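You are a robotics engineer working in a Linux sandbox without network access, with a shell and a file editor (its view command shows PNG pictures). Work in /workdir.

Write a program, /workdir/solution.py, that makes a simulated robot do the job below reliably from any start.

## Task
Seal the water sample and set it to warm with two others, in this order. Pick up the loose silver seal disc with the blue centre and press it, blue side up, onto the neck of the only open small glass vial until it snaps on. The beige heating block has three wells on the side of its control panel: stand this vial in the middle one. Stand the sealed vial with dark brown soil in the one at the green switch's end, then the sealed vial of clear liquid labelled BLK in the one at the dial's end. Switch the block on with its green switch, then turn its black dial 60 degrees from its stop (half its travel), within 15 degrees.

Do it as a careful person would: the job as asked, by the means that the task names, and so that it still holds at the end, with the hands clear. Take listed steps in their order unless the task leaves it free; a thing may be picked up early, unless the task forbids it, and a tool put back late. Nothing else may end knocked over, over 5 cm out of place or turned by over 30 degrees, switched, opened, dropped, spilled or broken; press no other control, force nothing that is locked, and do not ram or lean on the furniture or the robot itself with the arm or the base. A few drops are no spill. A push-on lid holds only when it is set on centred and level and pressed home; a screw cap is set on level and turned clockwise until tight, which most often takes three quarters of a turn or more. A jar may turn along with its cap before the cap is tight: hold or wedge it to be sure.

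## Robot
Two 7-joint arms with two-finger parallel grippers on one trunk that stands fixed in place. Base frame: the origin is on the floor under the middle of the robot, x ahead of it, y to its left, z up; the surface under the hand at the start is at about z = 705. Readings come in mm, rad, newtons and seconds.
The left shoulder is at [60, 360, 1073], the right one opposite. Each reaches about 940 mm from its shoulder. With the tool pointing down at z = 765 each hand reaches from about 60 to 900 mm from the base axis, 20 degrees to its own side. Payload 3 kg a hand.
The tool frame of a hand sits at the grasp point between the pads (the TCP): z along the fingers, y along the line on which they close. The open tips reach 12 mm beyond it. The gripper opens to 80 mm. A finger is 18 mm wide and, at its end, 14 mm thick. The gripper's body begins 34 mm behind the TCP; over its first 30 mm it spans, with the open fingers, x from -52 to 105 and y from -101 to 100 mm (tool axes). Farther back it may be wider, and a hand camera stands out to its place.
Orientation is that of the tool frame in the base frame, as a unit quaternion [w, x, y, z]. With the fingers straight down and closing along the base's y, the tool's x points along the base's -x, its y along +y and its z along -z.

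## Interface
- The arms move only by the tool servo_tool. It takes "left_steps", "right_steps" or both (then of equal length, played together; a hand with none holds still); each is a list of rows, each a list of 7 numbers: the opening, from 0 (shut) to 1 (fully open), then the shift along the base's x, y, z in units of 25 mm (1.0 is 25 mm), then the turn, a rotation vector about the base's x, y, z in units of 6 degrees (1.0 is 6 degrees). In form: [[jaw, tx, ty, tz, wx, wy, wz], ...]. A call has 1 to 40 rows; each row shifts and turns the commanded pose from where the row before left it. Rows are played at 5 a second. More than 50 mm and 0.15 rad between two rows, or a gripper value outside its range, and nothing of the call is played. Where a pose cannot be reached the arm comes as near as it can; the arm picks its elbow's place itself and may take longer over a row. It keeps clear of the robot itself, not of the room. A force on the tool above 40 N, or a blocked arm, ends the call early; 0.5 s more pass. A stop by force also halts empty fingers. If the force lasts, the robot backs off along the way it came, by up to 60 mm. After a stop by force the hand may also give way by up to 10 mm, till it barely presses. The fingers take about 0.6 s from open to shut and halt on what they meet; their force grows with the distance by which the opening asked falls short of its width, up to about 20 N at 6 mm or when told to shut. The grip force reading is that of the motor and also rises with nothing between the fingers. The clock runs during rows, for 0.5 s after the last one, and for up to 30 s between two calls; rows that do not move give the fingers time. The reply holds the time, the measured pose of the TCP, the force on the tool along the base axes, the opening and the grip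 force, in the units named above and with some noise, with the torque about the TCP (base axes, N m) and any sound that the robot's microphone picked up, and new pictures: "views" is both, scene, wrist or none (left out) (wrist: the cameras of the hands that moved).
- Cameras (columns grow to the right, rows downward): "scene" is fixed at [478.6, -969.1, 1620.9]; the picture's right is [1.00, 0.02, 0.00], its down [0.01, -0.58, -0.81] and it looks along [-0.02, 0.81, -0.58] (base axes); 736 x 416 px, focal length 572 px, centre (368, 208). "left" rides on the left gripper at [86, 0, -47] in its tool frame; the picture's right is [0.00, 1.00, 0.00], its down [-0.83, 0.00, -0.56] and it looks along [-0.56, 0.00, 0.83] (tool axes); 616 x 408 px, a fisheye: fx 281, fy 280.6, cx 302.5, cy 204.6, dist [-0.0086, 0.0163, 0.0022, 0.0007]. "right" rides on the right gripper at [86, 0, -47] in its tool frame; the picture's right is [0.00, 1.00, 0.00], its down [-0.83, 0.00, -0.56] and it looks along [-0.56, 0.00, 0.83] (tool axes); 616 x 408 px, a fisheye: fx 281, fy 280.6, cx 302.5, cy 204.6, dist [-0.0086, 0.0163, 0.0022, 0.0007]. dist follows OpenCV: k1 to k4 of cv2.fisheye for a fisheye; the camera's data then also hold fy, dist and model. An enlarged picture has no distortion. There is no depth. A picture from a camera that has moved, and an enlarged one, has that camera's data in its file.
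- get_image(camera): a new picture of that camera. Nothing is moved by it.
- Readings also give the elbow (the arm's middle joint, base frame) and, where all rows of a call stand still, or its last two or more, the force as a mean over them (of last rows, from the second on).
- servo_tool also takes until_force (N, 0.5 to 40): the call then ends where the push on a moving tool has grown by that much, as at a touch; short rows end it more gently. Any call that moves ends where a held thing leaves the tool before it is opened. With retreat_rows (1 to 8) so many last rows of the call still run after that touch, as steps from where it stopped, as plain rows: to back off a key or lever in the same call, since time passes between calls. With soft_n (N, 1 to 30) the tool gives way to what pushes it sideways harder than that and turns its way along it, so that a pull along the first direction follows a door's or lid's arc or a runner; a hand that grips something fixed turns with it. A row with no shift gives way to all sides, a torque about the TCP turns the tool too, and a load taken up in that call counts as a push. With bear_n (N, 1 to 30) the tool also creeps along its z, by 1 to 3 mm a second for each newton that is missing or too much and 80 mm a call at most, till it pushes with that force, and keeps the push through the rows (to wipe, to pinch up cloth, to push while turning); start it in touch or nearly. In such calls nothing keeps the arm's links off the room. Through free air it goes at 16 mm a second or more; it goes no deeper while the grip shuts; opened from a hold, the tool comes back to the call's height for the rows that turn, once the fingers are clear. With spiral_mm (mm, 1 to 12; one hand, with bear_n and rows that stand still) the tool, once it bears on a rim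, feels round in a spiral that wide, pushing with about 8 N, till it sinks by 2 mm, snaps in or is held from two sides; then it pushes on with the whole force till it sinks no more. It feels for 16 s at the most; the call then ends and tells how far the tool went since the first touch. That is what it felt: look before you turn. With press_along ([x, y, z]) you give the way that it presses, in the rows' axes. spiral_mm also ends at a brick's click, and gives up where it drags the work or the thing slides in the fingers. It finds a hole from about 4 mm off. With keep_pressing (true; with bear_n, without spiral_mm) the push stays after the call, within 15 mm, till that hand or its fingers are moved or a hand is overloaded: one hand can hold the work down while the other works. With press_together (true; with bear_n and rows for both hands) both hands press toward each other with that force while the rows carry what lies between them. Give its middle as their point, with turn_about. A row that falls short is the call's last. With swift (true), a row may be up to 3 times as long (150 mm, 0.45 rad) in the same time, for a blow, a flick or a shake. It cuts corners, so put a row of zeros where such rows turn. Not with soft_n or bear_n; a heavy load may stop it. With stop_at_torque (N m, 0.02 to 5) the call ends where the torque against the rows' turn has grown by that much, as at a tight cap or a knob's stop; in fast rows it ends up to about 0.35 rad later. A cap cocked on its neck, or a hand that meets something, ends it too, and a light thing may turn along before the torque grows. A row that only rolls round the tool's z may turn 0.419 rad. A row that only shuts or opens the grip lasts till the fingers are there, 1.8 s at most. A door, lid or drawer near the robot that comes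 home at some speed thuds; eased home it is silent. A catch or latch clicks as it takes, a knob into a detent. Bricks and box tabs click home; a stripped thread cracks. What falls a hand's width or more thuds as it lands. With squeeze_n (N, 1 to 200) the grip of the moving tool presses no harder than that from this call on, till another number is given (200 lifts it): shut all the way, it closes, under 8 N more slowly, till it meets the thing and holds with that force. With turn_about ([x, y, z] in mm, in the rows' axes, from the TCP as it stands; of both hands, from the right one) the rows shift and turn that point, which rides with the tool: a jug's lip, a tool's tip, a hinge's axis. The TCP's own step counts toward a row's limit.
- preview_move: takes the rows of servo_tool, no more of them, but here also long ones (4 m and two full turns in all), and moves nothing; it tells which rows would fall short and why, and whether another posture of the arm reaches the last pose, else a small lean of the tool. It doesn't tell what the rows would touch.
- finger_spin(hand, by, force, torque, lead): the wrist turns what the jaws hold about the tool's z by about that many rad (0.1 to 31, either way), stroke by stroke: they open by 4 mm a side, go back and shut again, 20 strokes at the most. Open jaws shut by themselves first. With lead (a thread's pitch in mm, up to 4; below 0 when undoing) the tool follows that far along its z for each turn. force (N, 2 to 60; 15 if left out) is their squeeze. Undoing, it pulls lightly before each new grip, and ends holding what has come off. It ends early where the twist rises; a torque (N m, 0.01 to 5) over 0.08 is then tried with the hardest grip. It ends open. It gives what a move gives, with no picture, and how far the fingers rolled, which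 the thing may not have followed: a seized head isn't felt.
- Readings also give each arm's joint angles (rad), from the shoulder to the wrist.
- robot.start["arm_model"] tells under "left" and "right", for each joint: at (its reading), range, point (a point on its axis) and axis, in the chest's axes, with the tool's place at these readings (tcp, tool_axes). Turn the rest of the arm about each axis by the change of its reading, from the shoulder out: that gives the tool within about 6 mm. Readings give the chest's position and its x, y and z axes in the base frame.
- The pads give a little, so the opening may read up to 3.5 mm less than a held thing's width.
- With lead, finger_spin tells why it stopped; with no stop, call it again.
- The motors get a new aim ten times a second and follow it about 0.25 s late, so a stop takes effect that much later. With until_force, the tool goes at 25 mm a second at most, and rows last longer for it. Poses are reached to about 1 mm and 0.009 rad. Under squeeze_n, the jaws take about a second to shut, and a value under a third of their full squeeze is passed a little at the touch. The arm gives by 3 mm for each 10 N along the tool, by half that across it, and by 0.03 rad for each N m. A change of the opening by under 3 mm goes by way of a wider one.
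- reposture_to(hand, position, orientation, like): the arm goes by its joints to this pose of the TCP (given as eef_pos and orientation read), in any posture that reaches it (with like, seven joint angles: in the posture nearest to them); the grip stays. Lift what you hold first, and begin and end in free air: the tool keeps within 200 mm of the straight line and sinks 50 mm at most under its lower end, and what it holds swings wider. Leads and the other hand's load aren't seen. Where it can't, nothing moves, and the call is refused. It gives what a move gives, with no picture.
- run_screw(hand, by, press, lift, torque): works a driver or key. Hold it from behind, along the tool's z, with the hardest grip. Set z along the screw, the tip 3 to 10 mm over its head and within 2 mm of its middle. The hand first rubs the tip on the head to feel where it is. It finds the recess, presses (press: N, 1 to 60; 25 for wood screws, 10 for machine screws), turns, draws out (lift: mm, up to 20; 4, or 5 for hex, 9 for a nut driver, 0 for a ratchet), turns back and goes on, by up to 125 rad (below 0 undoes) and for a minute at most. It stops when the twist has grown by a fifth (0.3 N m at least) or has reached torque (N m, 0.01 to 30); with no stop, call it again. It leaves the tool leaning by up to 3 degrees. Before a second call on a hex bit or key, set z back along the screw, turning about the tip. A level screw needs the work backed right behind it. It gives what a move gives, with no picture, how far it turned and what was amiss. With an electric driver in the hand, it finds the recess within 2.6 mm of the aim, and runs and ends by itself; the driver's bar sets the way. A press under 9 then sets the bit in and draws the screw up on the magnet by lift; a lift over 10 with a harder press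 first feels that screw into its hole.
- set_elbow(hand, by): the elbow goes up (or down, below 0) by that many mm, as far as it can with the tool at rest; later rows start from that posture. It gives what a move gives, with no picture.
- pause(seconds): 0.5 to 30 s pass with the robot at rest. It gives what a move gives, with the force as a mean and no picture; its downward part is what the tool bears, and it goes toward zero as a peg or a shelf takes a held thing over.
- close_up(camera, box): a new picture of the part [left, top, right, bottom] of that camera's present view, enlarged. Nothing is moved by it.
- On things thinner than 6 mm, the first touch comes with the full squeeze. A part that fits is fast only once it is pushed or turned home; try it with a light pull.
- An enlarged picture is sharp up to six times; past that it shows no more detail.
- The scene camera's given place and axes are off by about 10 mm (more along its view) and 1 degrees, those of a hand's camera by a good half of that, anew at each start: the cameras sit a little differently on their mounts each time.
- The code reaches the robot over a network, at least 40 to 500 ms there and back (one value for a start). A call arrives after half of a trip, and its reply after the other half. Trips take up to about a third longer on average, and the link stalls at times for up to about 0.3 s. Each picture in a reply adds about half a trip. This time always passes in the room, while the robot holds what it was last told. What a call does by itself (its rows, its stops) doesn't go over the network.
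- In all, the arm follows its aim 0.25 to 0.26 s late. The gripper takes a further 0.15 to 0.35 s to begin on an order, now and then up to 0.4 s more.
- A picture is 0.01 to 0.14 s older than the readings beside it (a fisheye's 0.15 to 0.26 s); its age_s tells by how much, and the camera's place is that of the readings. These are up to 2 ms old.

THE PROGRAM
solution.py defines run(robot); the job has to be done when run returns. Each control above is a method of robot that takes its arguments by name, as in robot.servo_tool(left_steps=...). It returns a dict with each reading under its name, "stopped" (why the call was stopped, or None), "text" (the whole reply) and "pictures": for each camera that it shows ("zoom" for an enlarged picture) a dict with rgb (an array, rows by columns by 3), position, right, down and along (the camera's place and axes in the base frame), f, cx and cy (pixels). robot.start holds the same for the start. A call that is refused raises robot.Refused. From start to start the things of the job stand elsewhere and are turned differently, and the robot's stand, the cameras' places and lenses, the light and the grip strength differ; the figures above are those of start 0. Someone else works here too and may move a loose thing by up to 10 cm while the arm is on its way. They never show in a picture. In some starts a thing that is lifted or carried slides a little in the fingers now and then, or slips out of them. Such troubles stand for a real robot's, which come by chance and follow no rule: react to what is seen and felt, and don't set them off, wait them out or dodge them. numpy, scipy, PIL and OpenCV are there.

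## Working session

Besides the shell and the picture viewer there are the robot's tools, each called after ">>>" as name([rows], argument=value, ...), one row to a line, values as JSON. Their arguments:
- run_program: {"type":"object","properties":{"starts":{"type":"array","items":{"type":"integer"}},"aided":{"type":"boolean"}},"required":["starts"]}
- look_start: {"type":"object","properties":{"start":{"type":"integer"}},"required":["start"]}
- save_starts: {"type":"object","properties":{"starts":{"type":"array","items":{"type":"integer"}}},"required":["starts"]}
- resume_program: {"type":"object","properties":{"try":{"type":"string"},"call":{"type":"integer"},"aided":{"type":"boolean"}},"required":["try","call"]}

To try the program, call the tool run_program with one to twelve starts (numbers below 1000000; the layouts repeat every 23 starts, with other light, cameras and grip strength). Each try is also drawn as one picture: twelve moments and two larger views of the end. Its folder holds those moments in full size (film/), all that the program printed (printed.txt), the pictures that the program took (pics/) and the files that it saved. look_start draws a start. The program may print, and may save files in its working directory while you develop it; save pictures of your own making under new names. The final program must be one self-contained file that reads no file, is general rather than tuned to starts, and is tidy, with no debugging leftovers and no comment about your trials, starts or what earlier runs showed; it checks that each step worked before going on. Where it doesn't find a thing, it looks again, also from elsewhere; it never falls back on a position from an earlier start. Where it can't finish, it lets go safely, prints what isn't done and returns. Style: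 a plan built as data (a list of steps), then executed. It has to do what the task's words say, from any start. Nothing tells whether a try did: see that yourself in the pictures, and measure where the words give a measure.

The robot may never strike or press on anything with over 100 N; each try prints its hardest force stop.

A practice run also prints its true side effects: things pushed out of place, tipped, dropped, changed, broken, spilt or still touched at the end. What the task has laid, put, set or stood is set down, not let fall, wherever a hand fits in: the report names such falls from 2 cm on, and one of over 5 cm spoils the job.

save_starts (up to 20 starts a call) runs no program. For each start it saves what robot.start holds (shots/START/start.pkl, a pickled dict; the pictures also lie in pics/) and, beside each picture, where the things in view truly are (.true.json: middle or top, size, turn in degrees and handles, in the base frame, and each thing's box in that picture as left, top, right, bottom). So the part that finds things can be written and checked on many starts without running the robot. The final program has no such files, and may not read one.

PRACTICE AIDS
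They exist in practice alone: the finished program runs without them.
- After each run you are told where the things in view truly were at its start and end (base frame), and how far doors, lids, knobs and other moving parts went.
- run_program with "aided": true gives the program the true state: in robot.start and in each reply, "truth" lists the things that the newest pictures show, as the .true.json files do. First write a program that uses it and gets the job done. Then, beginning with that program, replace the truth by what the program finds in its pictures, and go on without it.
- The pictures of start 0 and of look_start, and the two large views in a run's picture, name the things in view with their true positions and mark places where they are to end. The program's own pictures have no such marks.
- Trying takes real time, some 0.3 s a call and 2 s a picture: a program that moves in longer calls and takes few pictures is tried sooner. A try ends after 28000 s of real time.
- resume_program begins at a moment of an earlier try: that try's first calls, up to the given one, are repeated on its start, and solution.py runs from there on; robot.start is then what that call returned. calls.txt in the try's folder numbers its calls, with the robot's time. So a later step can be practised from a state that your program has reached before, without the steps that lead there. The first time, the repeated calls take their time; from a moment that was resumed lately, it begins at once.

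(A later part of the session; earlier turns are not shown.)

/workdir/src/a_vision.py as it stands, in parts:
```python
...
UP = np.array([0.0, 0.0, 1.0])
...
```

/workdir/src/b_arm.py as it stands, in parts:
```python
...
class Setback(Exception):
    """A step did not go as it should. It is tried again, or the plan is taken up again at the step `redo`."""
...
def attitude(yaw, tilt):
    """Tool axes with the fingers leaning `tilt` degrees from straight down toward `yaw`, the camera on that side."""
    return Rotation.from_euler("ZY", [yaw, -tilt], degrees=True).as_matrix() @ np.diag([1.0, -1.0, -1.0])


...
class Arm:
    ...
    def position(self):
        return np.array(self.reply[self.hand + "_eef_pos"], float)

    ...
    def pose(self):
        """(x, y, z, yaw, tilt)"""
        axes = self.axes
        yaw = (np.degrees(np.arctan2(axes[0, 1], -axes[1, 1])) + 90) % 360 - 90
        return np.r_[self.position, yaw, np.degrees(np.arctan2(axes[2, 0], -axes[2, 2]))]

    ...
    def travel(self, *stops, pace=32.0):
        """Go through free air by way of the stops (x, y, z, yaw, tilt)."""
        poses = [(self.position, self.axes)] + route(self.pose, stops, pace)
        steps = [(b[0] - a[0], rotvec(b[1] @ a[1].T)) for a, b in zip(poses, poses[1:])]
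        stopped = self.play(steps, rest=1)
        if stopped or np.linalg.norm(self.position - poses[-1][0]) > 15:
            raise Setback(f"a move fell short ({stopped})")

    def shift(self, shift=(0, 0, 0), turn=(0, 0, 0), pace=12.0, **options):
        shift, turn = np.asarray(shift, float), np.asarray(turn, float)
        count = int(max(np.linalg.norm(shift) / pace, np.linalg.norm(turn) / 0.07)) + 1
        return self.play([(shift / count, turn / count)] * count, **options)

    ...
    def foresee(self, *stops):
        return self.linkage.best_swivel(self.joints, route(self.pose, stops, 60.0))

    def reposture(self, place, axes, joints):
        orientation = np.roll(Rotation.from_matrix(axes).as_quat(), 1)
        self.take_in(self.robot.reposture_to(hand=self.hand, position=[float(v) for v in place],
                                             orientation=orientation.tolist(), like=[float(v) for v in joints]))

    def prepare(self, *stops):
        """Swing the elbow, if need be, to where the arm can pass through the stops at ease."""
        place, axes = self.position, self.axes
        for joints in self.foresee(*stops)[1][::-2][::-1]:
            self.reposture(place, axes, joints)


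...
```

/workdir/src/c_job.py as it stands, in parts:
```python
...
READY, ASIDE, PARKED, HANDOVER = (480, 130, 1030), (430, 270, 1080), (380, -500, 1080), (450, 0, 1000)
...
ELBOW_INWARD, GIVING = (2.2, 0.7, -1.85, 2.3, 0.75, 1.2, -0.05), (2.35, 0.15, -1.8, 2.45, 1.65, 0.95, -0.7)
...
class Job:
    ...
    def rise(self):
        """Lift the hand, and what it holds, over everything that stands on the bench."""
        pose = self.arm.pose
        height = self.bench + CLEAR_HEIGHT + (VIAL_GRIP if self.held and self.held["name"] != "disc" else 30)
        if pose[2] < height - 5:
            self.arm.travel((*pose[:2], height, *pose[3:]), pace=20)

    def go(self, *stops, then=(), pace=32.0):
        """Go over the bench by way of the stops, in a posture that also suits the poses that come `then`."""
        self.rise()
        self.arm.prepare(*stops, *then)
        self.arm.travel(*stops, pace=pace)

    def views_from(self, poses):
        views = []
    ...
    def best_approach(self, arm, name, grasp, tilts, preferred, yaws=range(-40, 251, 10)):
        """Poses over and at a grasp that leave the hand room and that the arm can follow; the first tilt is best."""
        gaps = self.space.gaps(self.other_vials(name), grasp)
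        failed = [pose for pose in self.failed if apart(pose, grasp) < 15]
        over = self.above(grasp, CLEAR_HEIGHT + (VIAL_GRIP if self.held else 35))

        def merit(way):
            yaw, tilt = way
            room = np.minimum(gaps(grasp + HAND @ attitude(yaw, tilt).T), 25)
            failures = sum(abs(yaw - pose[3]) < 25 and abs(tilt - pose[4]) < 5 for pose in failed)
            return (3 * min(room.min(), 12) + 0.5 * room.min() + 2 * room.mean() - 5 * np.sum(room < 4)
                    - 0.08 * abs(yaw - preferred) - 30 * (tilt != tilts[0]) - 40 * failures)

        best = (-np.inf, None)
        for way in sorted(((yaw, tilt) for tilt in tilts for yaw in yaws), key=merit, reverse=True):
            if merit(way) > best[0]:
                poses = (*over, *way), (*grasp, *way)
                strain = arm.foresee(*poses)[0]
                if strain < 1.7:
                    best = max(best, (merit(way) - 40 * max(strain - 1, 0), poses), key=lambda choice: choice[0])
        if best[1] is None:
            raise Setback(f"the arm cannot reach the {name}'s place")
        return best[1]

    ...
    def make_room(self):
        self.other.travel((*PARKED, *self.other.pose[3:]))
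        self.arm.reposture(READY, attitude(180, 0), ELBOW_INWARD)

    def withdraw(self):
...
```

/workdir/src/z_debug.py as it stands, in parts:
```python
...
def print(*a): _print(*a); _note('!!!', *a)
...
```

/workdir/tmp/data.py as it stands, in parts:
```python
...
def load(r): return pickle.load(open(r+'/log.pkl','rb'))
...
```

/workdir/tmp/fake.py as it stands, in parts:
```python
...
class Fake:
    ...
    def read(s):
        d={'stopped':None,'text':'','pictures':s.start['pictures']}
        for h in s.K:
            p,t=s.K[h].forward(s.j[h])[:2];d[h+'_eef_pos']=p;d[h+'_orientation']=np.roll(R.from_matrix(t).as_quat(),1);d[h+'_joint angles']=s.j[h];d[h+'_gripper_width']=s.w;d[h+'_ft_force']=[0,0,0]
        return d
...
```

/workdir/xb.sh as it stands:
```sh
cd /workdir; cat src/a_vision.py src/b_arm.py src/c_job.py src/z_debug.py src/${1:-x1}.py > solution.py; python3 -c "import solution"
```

```bash
cd /workdir; grep -v "get_image\|close_up\|settle\|dot_pose\|gauge" runs/041_start45/trace.txt | grep -A32 "TEST moved blank" | cut -c1-125; python3 - <<'E'
import pickle,numpy as np
np.set_printoptions(precision=2,suppress=True,linewidth=160)
L=pickle.load(open('runs/041_start45/log.pkl','rb'))
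for e in L:
    r=e['reply']
    if 'left_joint angles' in r and e['chain'][0] in('travel','reposture') and e['n']>100 and e['n']<192: print(e['n'],e['chain'][1:3],np.array(r['left_joint angles']), [l[62:150] for l in r['text'].split('\n') if 'short' in l])
print(pickle.load(open('shots/0/start.pkl','rb'))['arm_model']['left']['range'])
E
```

```text
!!! TEST moved blank [-10.  47.   0.]
    = best_swivel (5.2, 3.69, 5)
    = best_swivel (7.12, 5.81, 5)
    = best_swivel (8.77, 7.81, 5)
    = best_swivel (9.96, 9.22, 5)
    = best_swivel (9.96, 9.22, 5)
191 reposture<prepare<go t334 [670.3 203.9 914.5] F [-0.3 -0.1 -1. ] w 28.6 el 165 
192 reposture<prepare<go t335 [670.6 203.4 914.8] F [-0.2 -1.   0.1] w 28.6 el 171 
193 reposture<prepare<go t336 [670.5 204.1 914.6] F [-1.3 -0.2  0.3] w 28.6 el 182 
194 travel<go<views_from t338 [625.8 185.7 921.3] F [-0.1 -0.3 -0.4] w 28.6 el 138 
!!! pick up the BLK vial: a move fell short (None)
    = best_swivel (4.41, 4.41, 0)
    = best_swivel (5.4, 5.4, 0)
    = best_swivel (7.42, 7.42, 0)
    = best_swivel (8.88, 8.88, 0)
    = best_swivel (8.88, 8.88, 0)
195 travel<go<views_from t340 [624.7 185.9 922.6] F [0.7 0.4 0. ] w 28.6 el 137 
!!! pick up the BLK vial: a move fell short (None)
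    = best_swivel (4.4, 4.4, 0)
    = best_swivel (5.4, 5.4, 0)
    = best_swivel (7.42, 7.42, 0)
    = best_swivel (8.88, 8.88, 0)
    = best_swivel (8.88, 8.88, 0)
196 travel<go<views_from t341 [622.6 185.5 923.3] F [-1.  -0.3  0.7] w 28.6 el 134 
!!! pick up the BLK vial: a move fell short (None)
    = best_swivel (4.39, 4.39, 0)
    = best_swivel (5.41, 5.41, 0)
    = best_swivel (7.42, 7.42, 0)
    = best_swivel (8.89, 8.89, 0)
    = best_swivel (8.89, 8.89, 0)
197 travel<go<views_from t342 [620.9 185.  923.2] F [ 0.   0.4 -0.1] w 28.6 el 132 
!!! pick up the BLK vial: a move fell short (None)
    = best_swivel (4.38, 4.38, 0)
105 ['press_disc'] [-1.01 -0.93  1.95  2.29  1.23  0.91 -0.27] []
114 ['rise', 'go'] [-0.94 -0.86  1.82  2.32  1.13  0.95 -0.23] []
115 ['go', 'views_from'] [-0.03 -0.68  1.25  2.67  0.45  0.8  -1.81] []
117 ['go', 'views_from'] [-0.87 -0.69  1.91  2.05  0.4   0.9  -1.77] []
119 ['go', 'views_from'] [-0.66 -0.54  1.6   2.4   0.33  0.71 -1.92] []
121 ['go', 'take_vial'] [-0.84 -0.99  1.91  2.25  0.38  0.84 -1.45] []
123 ['take_vial'] [-0.92 -1.04  2.02  2.22  0.41  0.79 -1.42] []
129 ['rise', 'lift_vial'] [-0.8  -0.96  1.85  2.24  0.34  0.9  -1.45] []
131 ['go', 'carry_to'] [-1.09 -0.68  1.73  2.73  0.15  0.06 -2.02] []
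132 ['go', 'carry_to'] [-1.96 -0.6   2.27  2.24 -0.17 -0.08 -2.26] []
135 ['prepare', 'go'] [-1.96 -0.6   2.27  2.24 -0.17 -0.08 -2.26] []
136 ['go', 'stand_vial'] [-2.53 -0.68  2.74  1.86 -0.23 -0.02 -2.53] []
151 ['check_well'] [-1.97 -0.59  2.27  2.24 -0.19 -0.08 -2.25] []
152 ['go', 'views_from'] [-0.29 -0.77  1.23  2.65  0.52  1.14 -1.15] []
154 ['go', 'views_from'] [-1.16 -0.59  1.72  2.23  0.35  1.03 -1.25] []
156 ['go', 'views_from'] [-0.59 -0.67  1.2   2.68  0.4   0.95 -1.38] []
158 ['go', 'take_vial'] [-0.73 -0.75  1.75  2.75  0.16  0.48 -1.44] []
160 ['take_vial'] [-0.89 -0.8   1.96  2.72  0.22  0.38 -1.39] []
167 ['rise', 'lift_vial'] [-0.63 -0.76  1.64  2.75  0.15  0.56 -1.46] []
169 ['prepare', 'go'] [-0.61 -0.91  1.69  2.73  0.43  0.6  -1.66] []
170 ['prepare', 'go'] [-0.59 -1.13  1.72  2.7   0.74  0.72 -1.88] []
171 ['go', 'carry_to'] [-0.73 -0.87  1.74  2.84  0.83  0.21 -2.35] []
172 ['go', 'carry_to'] [-2.02 -0.56  2.35  2.29  0.27 -0.14 -2.72] []
175 ['prepare', 'go'] [-2.03 -0.56  2.28  2.3  -0.13 -0.15 -2.36] []
176 ['prepare', 'go'] [-2.05 -0.56  2.24  2.27 -0.47 -0.14 -2.06] []
177 ['prepare', 'go'] [-2.07 -0.55  2.23  2.24 -0.73 -0.12 -1.83] []
178 ['prepare', 'go'] [-2.15 -0.52  2.28  2.17 -1.1  -0.08 -1.52] []
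179 ['go', 'stand_vial'] [-2.48 -0.96  2.28  1.38 -1.81 -0.58 -0.87] []
190 ['check_well'] [-1.96 -0.86  1.94  1.89 -1.86 -0.42 -0.5 ] []
191 ['prepare', 'go'] [-2.02 -0.79  2.04  1.84 -2.08 -0.36 -0.34] []
[[-2.86234, 2.86234], [-1.72788, 1.72788], [-2.86234, 2.86234], [0.10472, 3.03687], [-2.86234, 2.86234], [-0.57596, 3.12414], [-3.64774, 2.07694]]
```

```bash
cd /workdir; cat > tmp/n13.py <<'E'
import pickle,numpy as np,glob
np.set_printoptions(precision=2,suppress=True,linewidth=160)
for run in sorted(glob.glob('runs/02[79]_start*')+glob.glob('runs/03[6789]_start*')+glob.glob('runs/04*_start*')):
    L=[e for e in pickle.load(open(run+'/log.pkl','rb')) if 'left_joint angles' in e['reply'] and e['n']>2 and 'turn_disc_over' not in e['chain']]
    Q=np.array([e['reply']['left_joint angles'] for e in L]);fl=np.nonzero(Q[:,1]<0)[0]
    t=''
    if len(fl): i=fl[0];t=f"flip at {L[i]['n']} {L[i]['chain'][1:4]} {Q[i-1]} -> {Q[i]} pos {np.round(L[i-1]['reply']['left_eef_pos'])} {np.round(L[i]['reply']['left_eef_pos'])}"
    print(run[5:],'q2min %.2f q5 %.1f %.1f'%(Q[:,1].min(),Q[:,4].min(),Q[:,4].max()),t)
E
python3 tmp/n13.py
```

```text
027_start34 q2min -0.06 q5 -0.9 1.6 flip at 58 ['go', 'views_from', 'find'] [ 1.38  0.44 -0.51  2.15  0.36  0.64 -0.43] -> [ 1.53 -0.06 -0.45  2.47 -0.51  0.81 -1.16] pos [430. -70. 859.] [311. -30. 954.]
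027_start35 q2min 0.15 q5 -0.5 1.5 
027_start36 q2min 0.48 q5 0.1 1.7 
027_start37 q2min -0.06 q5 -0.8 1.3 flip at 63 ['go', 'views_from', 'find'] [ 1.41  0.45 -0.55  2.15  0.39  0.65 -0.45] -> [ 1.56 -0.06 -0.47  2.47 -0.51  0.81 -1.15] pos [432. -69. 860.] [310. -32. 954.]
027_start38 q2min 0.55 q5 -0.4 1.7 
027_start39 q2min -0.06 q5 -0.9 1.3 flip at 62 ['go', 'views_from', 'find'] [ 1.31  0.42 -0.45  2.15  0.3   0.62 -0.39] -> [ 1.4  -0.06 -0.31  2.47 -0.49  0.81 -1.17] pos [429. -70. 859.] [309. -28. 956.]
027_start40 q2min 0.14 q5 -0.5 1.4 
027_start41 q2min 0.38 q5 -0.1 1.5 
029_start42 q2min -0.07 q5 -1.0 1.3 flip at 65 ['go', 'views_from', 'find'] [ 1.21  0.4  -0.34  2.16  0.23  0.62 -0.35] -> [ 1.29 -0.07 -0.2   2.48 -0.49  0.8  -1.17] pos [430. -69. 860.] [308. -29. 956.]
029_start43 q2min -0.01 q5 -1.1 1.3 flip at 27 ['go', 'views_from', 'find'] [ 1.11  0.56 -0.87  2.19 -0.67 -0.05 -1.84] -> [ 2.07 -0.   -0.8   2.39 -0.43  0.87 -1.05] pos [672. 161. 912.] [241. -81. 955.]
029_start44 q2min -0.06 q5 -0.8 1.3 flip at 64 ['go', 'views_from', 'find'] [ 1.42  0.45 -0.56  2.15  0.39  0.65 -0.46] -> [ 1.57 -0.06 -0.48  2.46 -0.5   0.81 -1.17] pos [429. -70. 858.] [310. -31. 954.]
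029_start45 q2min -0.37 q5 -1.6 1.3 flip at 27 ['go', 'views_from', 'find'] [ 1.1   0.56 -0.86  2.19 -0.68 -0.04 -1.82] -> [ 2.02 -0.01 -0.74  2.4  -0.43  0.87 -1.04] pos [672. 158. 913.] [238. -80. 954.]
029_start46 q2min -0.07 q5 -0.7 1.5 flip at 60 ['go', 'views_from', 'find'] [ 1.54  0.49 -0.68  2.13  0.49  0.68 -0.53] -> [ 1.74 -0.07 -0.65  2.46 -0.52  0.81 -1.16] pos [432. -70. 861.] [311. -31. 954.]
029_start47 q2min -0.07 q5 -0.8 1.3 flip at 63 ['go', 'views_from', 'find'] [ 1.4   0.44 -0.54  2.15  0.37  0.64 -0.43] -> [ 1.54 -0.07 -0.45  2.47 -0.5   0.81 -1.17] pos [431. -69. 860.] [310. -30. 956.]
029_start48 q2min -0.07 q5 -0.9 1.3 flip at 64 ['go', 'views_from', 'find'] [ 1.45  0.45 -0.59  2.15  0.39  0.66 -0.46] -> [ 1.6  -0.07 -0.51  2.47 -0.51  0.81 -1.16] pos [431. -69. 862.] [308. -30. 955.]
029_start49 q2min -0.01 q5 -1.0 1.3 flip at 62 ['go', 'views_from', 'find'] [ 1.41  0.27 -0.52  2.4   0.28  0.53 -2.13] -> [ 1.78 -0.01 -0.58  2.38 -0.31  1.   -0.69] pos [383. -19. 859.] [257. -46. 954.]
029_start50 q2min 0.14 q5 -0.6 1.3 
029_start51 q2min 0.55 q5 -0.0 1.5 
029_start52 q2min 0.13 q5 -0.4 1.5 
029_start53 q2min -0.07 q5 -0.7 1.3 flip at 56 ['go', 'views_from', 'find'] [ 1.5   0.47 -0.63  2.15  0.46  0.65 -0.5 ] -> [ 1.67 -0.07 -0.58  2.46 -0.52  0.83 -1.15] pos [431. -69. 861.] [310. -30. 957.]
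036_start52 q2min -0.25 q5 -0.9 1.3 flip at 54 ['go', 'views_from', 'find'] [ 0.36  0.74  0.59  1.66 -0.33  1.58  0.21] -> [ 0.29 -0.25  0.81  2.61 -0.23  0.74 -1.36] pos [411. -34. 862.] [289.   5. 956.]
037_start3 q2min -0.01 q5 -0.8 1.6 flip at 44 ['go', 'views_from', 'find'] [ 1.09  0.55 -0.86  2.18 -0.78 -0.04 -1.74] -> [ 1.84 -0.01 -0.56  2.4  -0.43  0.88 -1.04] pos [672. 161. 914.] [238. -79. 955.]
037_start4 q2min -1.43 q5 -1.3 1.7 flip at 87 ['go', 'views_from', 'find'] [ 1.59  0.43 -0.72  1.97 -0.06  0.8  -1.67] -> [ 1.7  -0.14 -1.33  2.29 -0.01  1.2   0.4 ] pos [ 472. -104.  955.] [470. 190. 991.]
037_start7 q2min -1.14 q5 -0.8 1.6 flip at 64 ['go', 'views_from', 'find'] [ 1.08  0.39 -0.22  2.16  0.16  0.61 -2.05] -> [ 1.39 -0.06 -0.29  2.46 -0.5   0.81 -1.17] pos [430. -69. 860.] [308. -32. 955.]
038_start12 q2min 0.09 q5 -0.5 1.5 
038_start15 q2min -0.25 q5 -1.2 2.1 flip at 132 ['go', 'views_from', 'find'] [ 0.7   1.13  0.45  1.07 -0.55  2.28 -0.07] -> [ 0.28 -0.25  0.82  2.61 -0.21  0.73 -1.37] pos [411. -35. 861.] [290.   3. 956.]
038_start3 q2min -0.04 q5 -1.1 1.3 flip at 27 ['go', 'views_from', 'find'] [ 1.08  0.55 -0.84  2.17 -0.78 -0.02 -1.75] -> [ 1.87 -0.   -0.6   2.39 -0.43  0.88 -1.04] pos [672. 158. 912.] [240. -80. 957.]
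038_start9 q2min 0.06 q5 -1.0 1.6 
039_start10 q2min -0.14 q5 -1.3 1.3 flip at 91 ['go', 'views_from', 'find'] [ 0.28  0.59  0.18  1.78 -1.27  0.48 -1.49] -> [ 0.54 -0.14  0.5   2.53 -0.28  0.92 -0.86] pos [722.  60. 914.] [304.  23. 955.]
039_start5 q2min 0.14 q5 -0.9 1.3 
039_start8 q2min -0.06 q5 -1.2 1.3 flip at 64 ['go', 'views_from', 'find'] [ 1.08  0.39 -0.21  2.16  0.14  0.61 -2.02] -> [ 1.37 -0.06 -0.28  2.47 -0.49  0.81 -1.18] pos [428. -71. 860.] [309. -30. 954.]
040_start12 q2min 0.03 q5 -0.6 1.7 
040_start14 q2min -1.45 q5 -0.9 1.6 flip at 68 ['go', 'views_from', 'find'] [ 1.09  0.4  -0.23  2.15  0.15  0.61 -2.04] -> [ 1.39 -0.06 -0.3   2.47 -0.5   0.8  -1.17] pos [432. -71. 858.] [310. -30. 955.]
040_start9 q2min 0.06 q5 -1.1 1.5 
041_start14 q2min -0.07 q5 -0.8 1.3 flip at 82 ['go', 'views_from', 'find'] [ 2.06  1.15 -1.35  2.05  1.28  1.19 -2.67] -> [ 1.81 -0.07 -0.72  2.46 -0.53  0.82 -1.15] pos [432. -71. 859.] [310. -30. 954.]
041_start17 q2min 0.04 q5 -0.9 1.4 
041_start19 q2min -0.24 q5 -1.2 1.5 flip at 53 ['go', 'views_from', 'find'] [ 0.13  0.24  0.55  2.44 -0.26  0.51 -1.9 ] -> [ 0.33 -0.24  0.69  2.63 -0.28  0.7  -1.4 ] pos [431.  42. 860.] [317.  26. 954.]
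041_start45 q2min -1.13 q5 -2.9 1.7 flip at 27 ['go', 'views_from', 'find'] [ 1.06  0.54 -0.83  2.17 -0.8  -0.04 -1.74] -> [ 1.79 -0.   -0.52  2.4  -0.43  0.87 -1.04] pos [670. 160. 912.] [238. -80. 954.]
```

```bash
cd /workdir; python3 - <<'E'
p='src/c_job.py';s=open(p).read()
s=s.replace('''        self.rise()
        self.arm.prepare(*stops, *then)
''','''        self.rise()
        if self.arm.foresee(*stops, *then)[0] > 1.8:
            self.unwind()
        self.arm.prepare(*stops, *then)
''')
s=s.replace('''    def go(self, *stops''','''    def unwind(self):
        """Bring the arm, by its joints and high over the bench, to the posture from which it works at ease."""
        self.arm.shift(max(self.bench + 280 - self.arm.position[2], 0) * UP, pace=25)
        self.arm.reposture(READY, attitude(180, 0), ELBOW_INWARD)

    def go(self, *stops''')
s=s.replace('''        self.other.travel((*PARKED, *self.other.pose[3:]))
        self.arm.reposture(READY, attitude(180, 0), ELBOW_INWARD)
''','''        self.other.travel((*PARKED, *self.other.pose[3:]))
        self.unwind()
''')
s=s.replace('''        if best[1] is None:
            raise Setback(f"the arm cannot''','''        if best[1] is None:
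            self.unwind()
            raise Setback(f"the arm cannot''')
open(p,'w').write(s)
E
grep -H "best_swivel" runs/03[789]_start*/trace.txt runs/04*_start*/trace.txt | python3 -c "
import sys,re,collections
d=collections.defaultdict(list)
for l in sys.stdin:
    a,b,n=eval(l.split('best_swivel')[1])
    if b>1.5: d[l[5:17]].append(b)
for k,v in d.items(): print(k,len(v),v[:14])
"; grep -v "get_image\|close_up\|settle\|dot_pose\|gauge" runs/039_start10/trace.txt runs/041_start17/trace.txt runs/041_start14/trace.txt -h | grep -A1 "best_swivel ([0-9.]*, \([2-9]\|1\.[89]\)" | grep -v "best_swivel\|^--" | cut -c1-100 | sort | uniq -c | head
```

```text
037_start3/t 4 [1.91, 1.8, 1.9, 1.71]
037_start4/t 2 [1.7, 7.59]
037_start7/t 4 [1.84, 4.48, 2.71, 1.93]
038_start12/ 5 [52.8, 1.77, 21.45, 4.88, 1.9]
038_start15/ 20 [1.66, 1.81, 1.86, 1.95, 2.32, 1.64, 291.41, 1.97, 4.91, 1.71, 2.0, 2.33, 1.51, 2.0]
038_start3/t 8 [2.94, 1.88, 3.83, 2.34, 3.28, 2.18, 2.09, 2.0]
038_start9/t 1 [1.61]
039_start10/ 3 [3.39, 1.93, 1.82]
039_start8/t 5 [1.78, 4.43, 2.55, 1.63, 2.07]
040_start12/ 10 [2.36, 1.71, 85.33, 51.42, 8.9, 2.45, 1.66, 72.21, 2.42, 3.59]
040_start14/ 13 [1.95, 2.7, 2.53, 3.78, 1.65, 2.95, 5.87, 2.27, 5.52, 2.47, 5.62, 2.44, 5.62]
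040_start9/t 5 [4.6, 5.19, 1.79, 4.37, 5.21]
041_start14/ 4 [2.48, 1.62, 4.93, 3.03]
041_start17/ 3 [2.17, 4.37, 2.88]
041_start19/ 5 [1.78, 5.19, 3.31, 3.59, 2.27]
041_start45/ 38 [3.04, 1.94, 3.69, 5.81, 7.81, 9.22, 9.22, 4.41, 5.4, 7.42, 8.88, 8.88, 4.4, 5.4]
      1     = best_approach (100, 40.0)
```

```bash
cd /workdir; sh xb.sh x5
```

```text
(no output)
```

>>> run_program(starts=[45,22,20], aided=true)

```text
start 45: the program ran to its end; ended at 521 s after 303 calls; force stops 0; side effects: none; picture: runs/042_start45/film.png
truly, at the start (base frame, mm): uncrimped water vial middle [380.0, -20.0, 742.0], turned -90.0 degrees; middle front block well top [781.0, 160.0, 791.0], turned -90.0 degrees; uncrimped soil vial middle [380.0, 150.0, 742.0], turned -90.0 degrees; left front block well top [781.0, 202.0, 791.0], turned -90.0 degrees; blank headspace vial middle [474.0, 245.0, 743.0], turned -1.0 degrees; right front block well top [781.0, 118.0, 791.0], turned -90.0 degrees; heating block switch middle [694.0, 232.0, 747.0], turned to -7.0 degrees (shut -7.0, open 7.0); block temperature dial middle [692.0, 100.0, 752.0], turned to 0.0 degrees (shut 0.0, open 120.0); yellow tube cap middle [534.0, 324.0, 803.0], turned -84.0 degrees; crimper lever middle [811.0, -128.0, 1029.0], turned to -0.0 degrees (shut 0.0, open 60.0); crimper jaw middle [760.0, -100.0, 838.0], slid to -0.0 (shut 0.0, open 27.0); empty tube middle [566.0, 324.0, 759.0], turned -76.0 degrees; green-capped sample tube middle [534.0, 356.0, 759.0], turned -71.0 degrees; empty tube middle [566.0, 292.0, 759.0], turned -96.0 degrees; empty tube middle [566.0, 388.0, 759.0], turned -100.0 degrees; orange-capped sample tube middle [534.0, 292.0, 759.0], turned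 -100.0 degrees
truly, at the end (base frame, mm): uncrimped water vial middle [780.0, 159.0, 828.0], turned -138.0 degrees; middle front block well top [781.0, 160.0, 791.0], turned -90.0 degrees; uncrimped soil vial middle [781.0, 202.0, 828.0], turned -155.0 degrees; left front block well top [781.0, 202.0, 791.0], turned -90.0 degrees; blank headspace vial middle [780.0, 118.0, 829.0], turned -19.0 degrees; right front block well top [781.0, 118.0, 791.0], turned -90.0 degrees; heating block switch middle [695.0, 232.0, 747.0], turned to 7.0 degrees (shut -7.0, open 7.0); block temperature dial middle [692.0, 100.0, 752.0], turned to 60.4 degrees (shut 0.0, open 120.0); headspace vial middle [568.0, 132.0, 747.0], turned -105.0 degrees; crimped oil vial middle [532.0, 60.0, 747.0], turned -104.0 degrees; headspace vial middle [568.0, 96.0, 747.0], turned -68.0 degrees; yellow tube cap middle [534.0, 324.0, 803.0], turned -84.0 degrees; headspace vial middle [568.0, 24.0, 747.0], turned -94.0 degrees; orange-capped sample tube middle [534.0, 292.0, 759.0], turned -100.0 degrees; headspace rack middle [550.0, 60.0, 722.0], turned -90.0 degrees; empty tube middle [566.0, 292.0, 759.0], turned -96.0 degrees
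truly, parts that move: heating block switch turns from -7 (shut) to 7 (open) degrees: -7 at the start, -7 to 7 on the way, 7 at the end; block temperature dial turns from 0 (shut) to 120 (open) degrees: 0 at the start, 0 to 60.4 on the way, 60.4 at the end; crimper lever turns from 0 (shut) to 60 (open) degrees: -0 at the start, -0 to -0 on the way, -0 at the end; crimper jaw slides from 0 (shut) to 27 (open) mm: -0 at the start, -0 to -0 on the way, -0 at the end
TEST moved disc [-26.  37.   0.]
pick up the disc: the disc is not to be seen where it was
TEST moved water [-8. 52.  0.]
TEST moved soil [-12. -52.   0.]
pick up the soil vial: the soil is not to be seen where it was
lift the soil vial: it has been stood on a free place, for a better hold
TEST moved blank [54. 56.  0.]
pick up the BLK vial: the blank is not to be seen where it was

start 22: the program ran to its end; ended at 472 s after 252 calls; force stops 0; side effects: none; picture: runs/042_start22/film.png
truly, at the start (base frame, mm): uncrimped water vial middle [380.0, -20.0, 742.0], turned -90.0 degrees; middle front block well top [781.0, 160.0, 791.0], turned -90.0 degrees; uncrimped soil vial middle [380.0, 150.0, 742.0], turned -90.0 degrees; left front block well top [781.0, 202.0, 791.0], turned -90.0 degrees; blank headspace vial middle [474.0, 245.0, 743.0], turned -1.0 degrees; right front block well top [781.0, 118.0, 791.0], turned -90.0 degrees; heating block switch middle [694.0, 232.0, 747.0], turned to -7.0 degrees (shut -7.0, open 7.0); block temperature dial middle [692.0, 100.0, 752.0], turned to 0.0 degrees (shut 0.0, open 120.0); crimper lever middle [811.0, -128.0, 1029.0], turned to -0.0 degrees (shut 0.0, open 60.0); crimper jaw middle [760.0, -100.0, 838.0], slid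 to -0.0 (shut 0.0, open 27.0); yellow tube cap middle [534.0, 324.0, 803.0], turned -84.0 degrees; solvent beaker middle [530.0, -180.0, 741.0], turned -90.0 degrees; headspace vial middle [568.0, -12.0, 747.0], turned -107.0 degrees; headspace vial middle [568.0, 24.0, 747.0], turned -94.0 degrees; green-capped sample tube middle [534.0, 356.0, 759.0], turned -71.0 degrees; blue-capped sample tube middle [534.0, 388.0, 759.0], turned -108.0 degrees
truly, at the end (base frame, mm): uncrimped water vial middle [782.0, 160.0, 828.0], turned -140.0 degrees; middle front block well top [781.0, 160.0, 791.0], turned -90.0 degrees; uncrimped soil vial middle [781.0, 202.0, 828.0], turned -149.0 degrees; left front block well top [781.0, 202.0, 791.0], turned -90.0 degrees; blank headspace vial middle [782.0, 119.0, 829.0], turned -19.0 degrees; right front block well top [781.0, 118.0, 791.0], turned -90.0 degrees; heating block switch middle [695.0, 232.0, 747.0], turned to 7.0 degrees (shut -7.0, open 7.0); block temperature dial middle [692.0, 100.0, 752.0], turned to 60.4 degrees (shut 0.0, open 120.0); crimped oil vial middle [532.0, 60.0, 747.0], turned -104.0 degrees; headspace vial middle [568.0, 132.0, 747.0], turned -105.0 degrees; headspace vial middle [568.0, 96.0, 747.0], turned -68.0 degrees; yellow tube cap middle [534.0, 324.0, 803.0], turned -84.0 degrees; headspace vial middle [568.0, 24.0, 747.0], turned -94.0 degrees; orange-capped sample tube middle [534.0, 292.0, 759.0], turned -100.0 degrees; headspace rack middle [550.0, 60.0, 722.0], turned -90.0 degrees; empty tube middle [566.0, 292.0, 759.0], turned -96.0 degrees
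truly, parts that move: heating block switch turns from -7 (shut) to 7 (open) degrees: -7 at the start, -7 to 7 on the way, 7 at the end; block temperature dial turns from 0 (shut) to 120 (open) degrees: 0 at the start, 0 to 60.4 on the way, 60.4 at the end; crimper lever turns from 0 (shut) to 60 (open) degrees: -0 at the start, -0 to -0 on the way, -0 at the end; crimper jaw slides from 0 (shut) to 27 (open) mm: -0 at the start, -0 to -0 on the way, -0 at the end
TEST moved disc [ 75. -16.   0.]
pick up the disc: the disc is not to be seen where it was
TEST moved water [90.  6.  0.]
TEST moved soil [-63. -72.   0.]
pick up the soil vial: the soil is not to be seen where it was
TEST moved blank [-38. -80.   0.]
pick up the BLK vial: the blank is not to be seen where it was

start 20: the program ran to its end; ended at 331 s after 239 calls; force stops 0; side effects: none; picture: runs/042_start20/film.png
truly, at the start (base frame, mm): uncrimped water vial middle [380.0, -20.0, 742.0], turned -90.0 degrees; middle front block well top [781.0, 160.0, 791.0], turned -90.0 degrees; uncrimped soil vial middle [380.0, 150.0, 742.0], turned -90.0 degrees; left front block well top [781.0, 202.0, 791.0], turned -90.0 degrees; blank headspace vial middle [430.0, 212.0, 743.0], turned -67.0 degrees; right front block well top [781.0, 118.0, 791.0], turned -90.0 degrees; heating block switch middle [694.0, 232.0, 747.0], turned to -7.0 degrees (shut -7.0, open 7.0); block temperature dial middle [692.0, 100.0, 752.0], turned to 0.0 degrees (shut 0.0, open 120.0); yellow tube cap middle [534.0, 324.0, 803.0], turned -84.0 degrees; orange-capped sample tube middle [534.0, 292.0, 759.0], turned -100.0 degrees; yellow-capped sample tube middle [534.0, 324.0, 757.0], turned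 -84.0 degrees; green-capped sample tube middle [534.0, 356.0, 759.0], turned -71.0 degrees; empty tube middle [566.0, 292.0, 759.0], turned -96.0 degrees; empty tube middle [566.0, 324.0, 759.0], turned -76.0 degrees; blue-capped sample tube middle [534.0, 388.0, 759.0], turned -108.0 degrees; crimp cap middle [380.0, 150.0, 782.0], turned -90.0 degrees
truly, at the end (base frame, mm): uncrimped water vial middle [780.0, 160.0, 828.0], turned -136.0 degrees; middle front block well top [781.0, 160.0, 791.0], turned -90.0 degrees; uncrimped soil vial middle [780.0, 201.0, 828.0], turned -150.0 degrees; left front block well top [781.0, 202.0, 791.0], turned -90.0 degrees; blank headspace vial middle [782.0, 117.0, 829.0], turned -104.0 degrees; right front block well top [781.0, 118.0, 791.0], turned -90.0 degrees; heating block switch middle [695.0, 232.0, 747.0], turned to 7.0 degrees (shut -7.0, open 7.0); block temperature dial middle [692.0, 100.0, 752.0], turned to 60.4 degrees (shut 0.0, open 120.0); headspace vial middle [568.0, 132.0, 747.0], turned -105.0 degrees; crimped oil vial middle [532.0, 60.0, 747.0], turned -104.0 degrees; headspace vial middle [568.0, 96.0, 747.0], turned -68.0 degrees; yellow tube cap middle [534.0, 324.0, 803.0], turned -84.0 degrees; headspace vial middle [568.0, 24.0, 747.0], turned -94.0 degrees; orange-capped sample tube middle [534.0, 292.0, 759.0], turned -100.0 degrees; headspace rack middle [550.0, 60.0, 722.0], turned -90.0 degrees; empty tube middle [566.0, 292.0, 759.0], turned -96.0 degrees
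truly, parts that move: heating block switch turns from -7 (shut) to 7 (open) degrees: -7 at the start, -7 to 7 on the way, 7 at the end; block temperature dial turns from 0 (shut) to 120 (open) degrees: 0 at the start, 0 to 60.4 on the way, 60.4 at the end; crimper jaw slides from 0 (shut) to 27 (open) mm: -0 at the start, -0 to -0 on the way, -0 at the end; crimper lever turns from 0 (shut) to 60 (open) degrees: -0 at the start, -0 to -0 on the way, -0 at the end; vortex speed dial turns from 0 (shut) to 120 (open) degrees: 0 at the start, 0 to 0 on the way, 0 at the end
TEST moved disc [-11.  49.   0.]
TEST moved water [-64.  40.   0.]
TEST moved soil [-41.  -2.   0.]
TEST moved blank [ 41. -18.   0.]
pick up the BLK vial: the blank is not to be seen where it was
```

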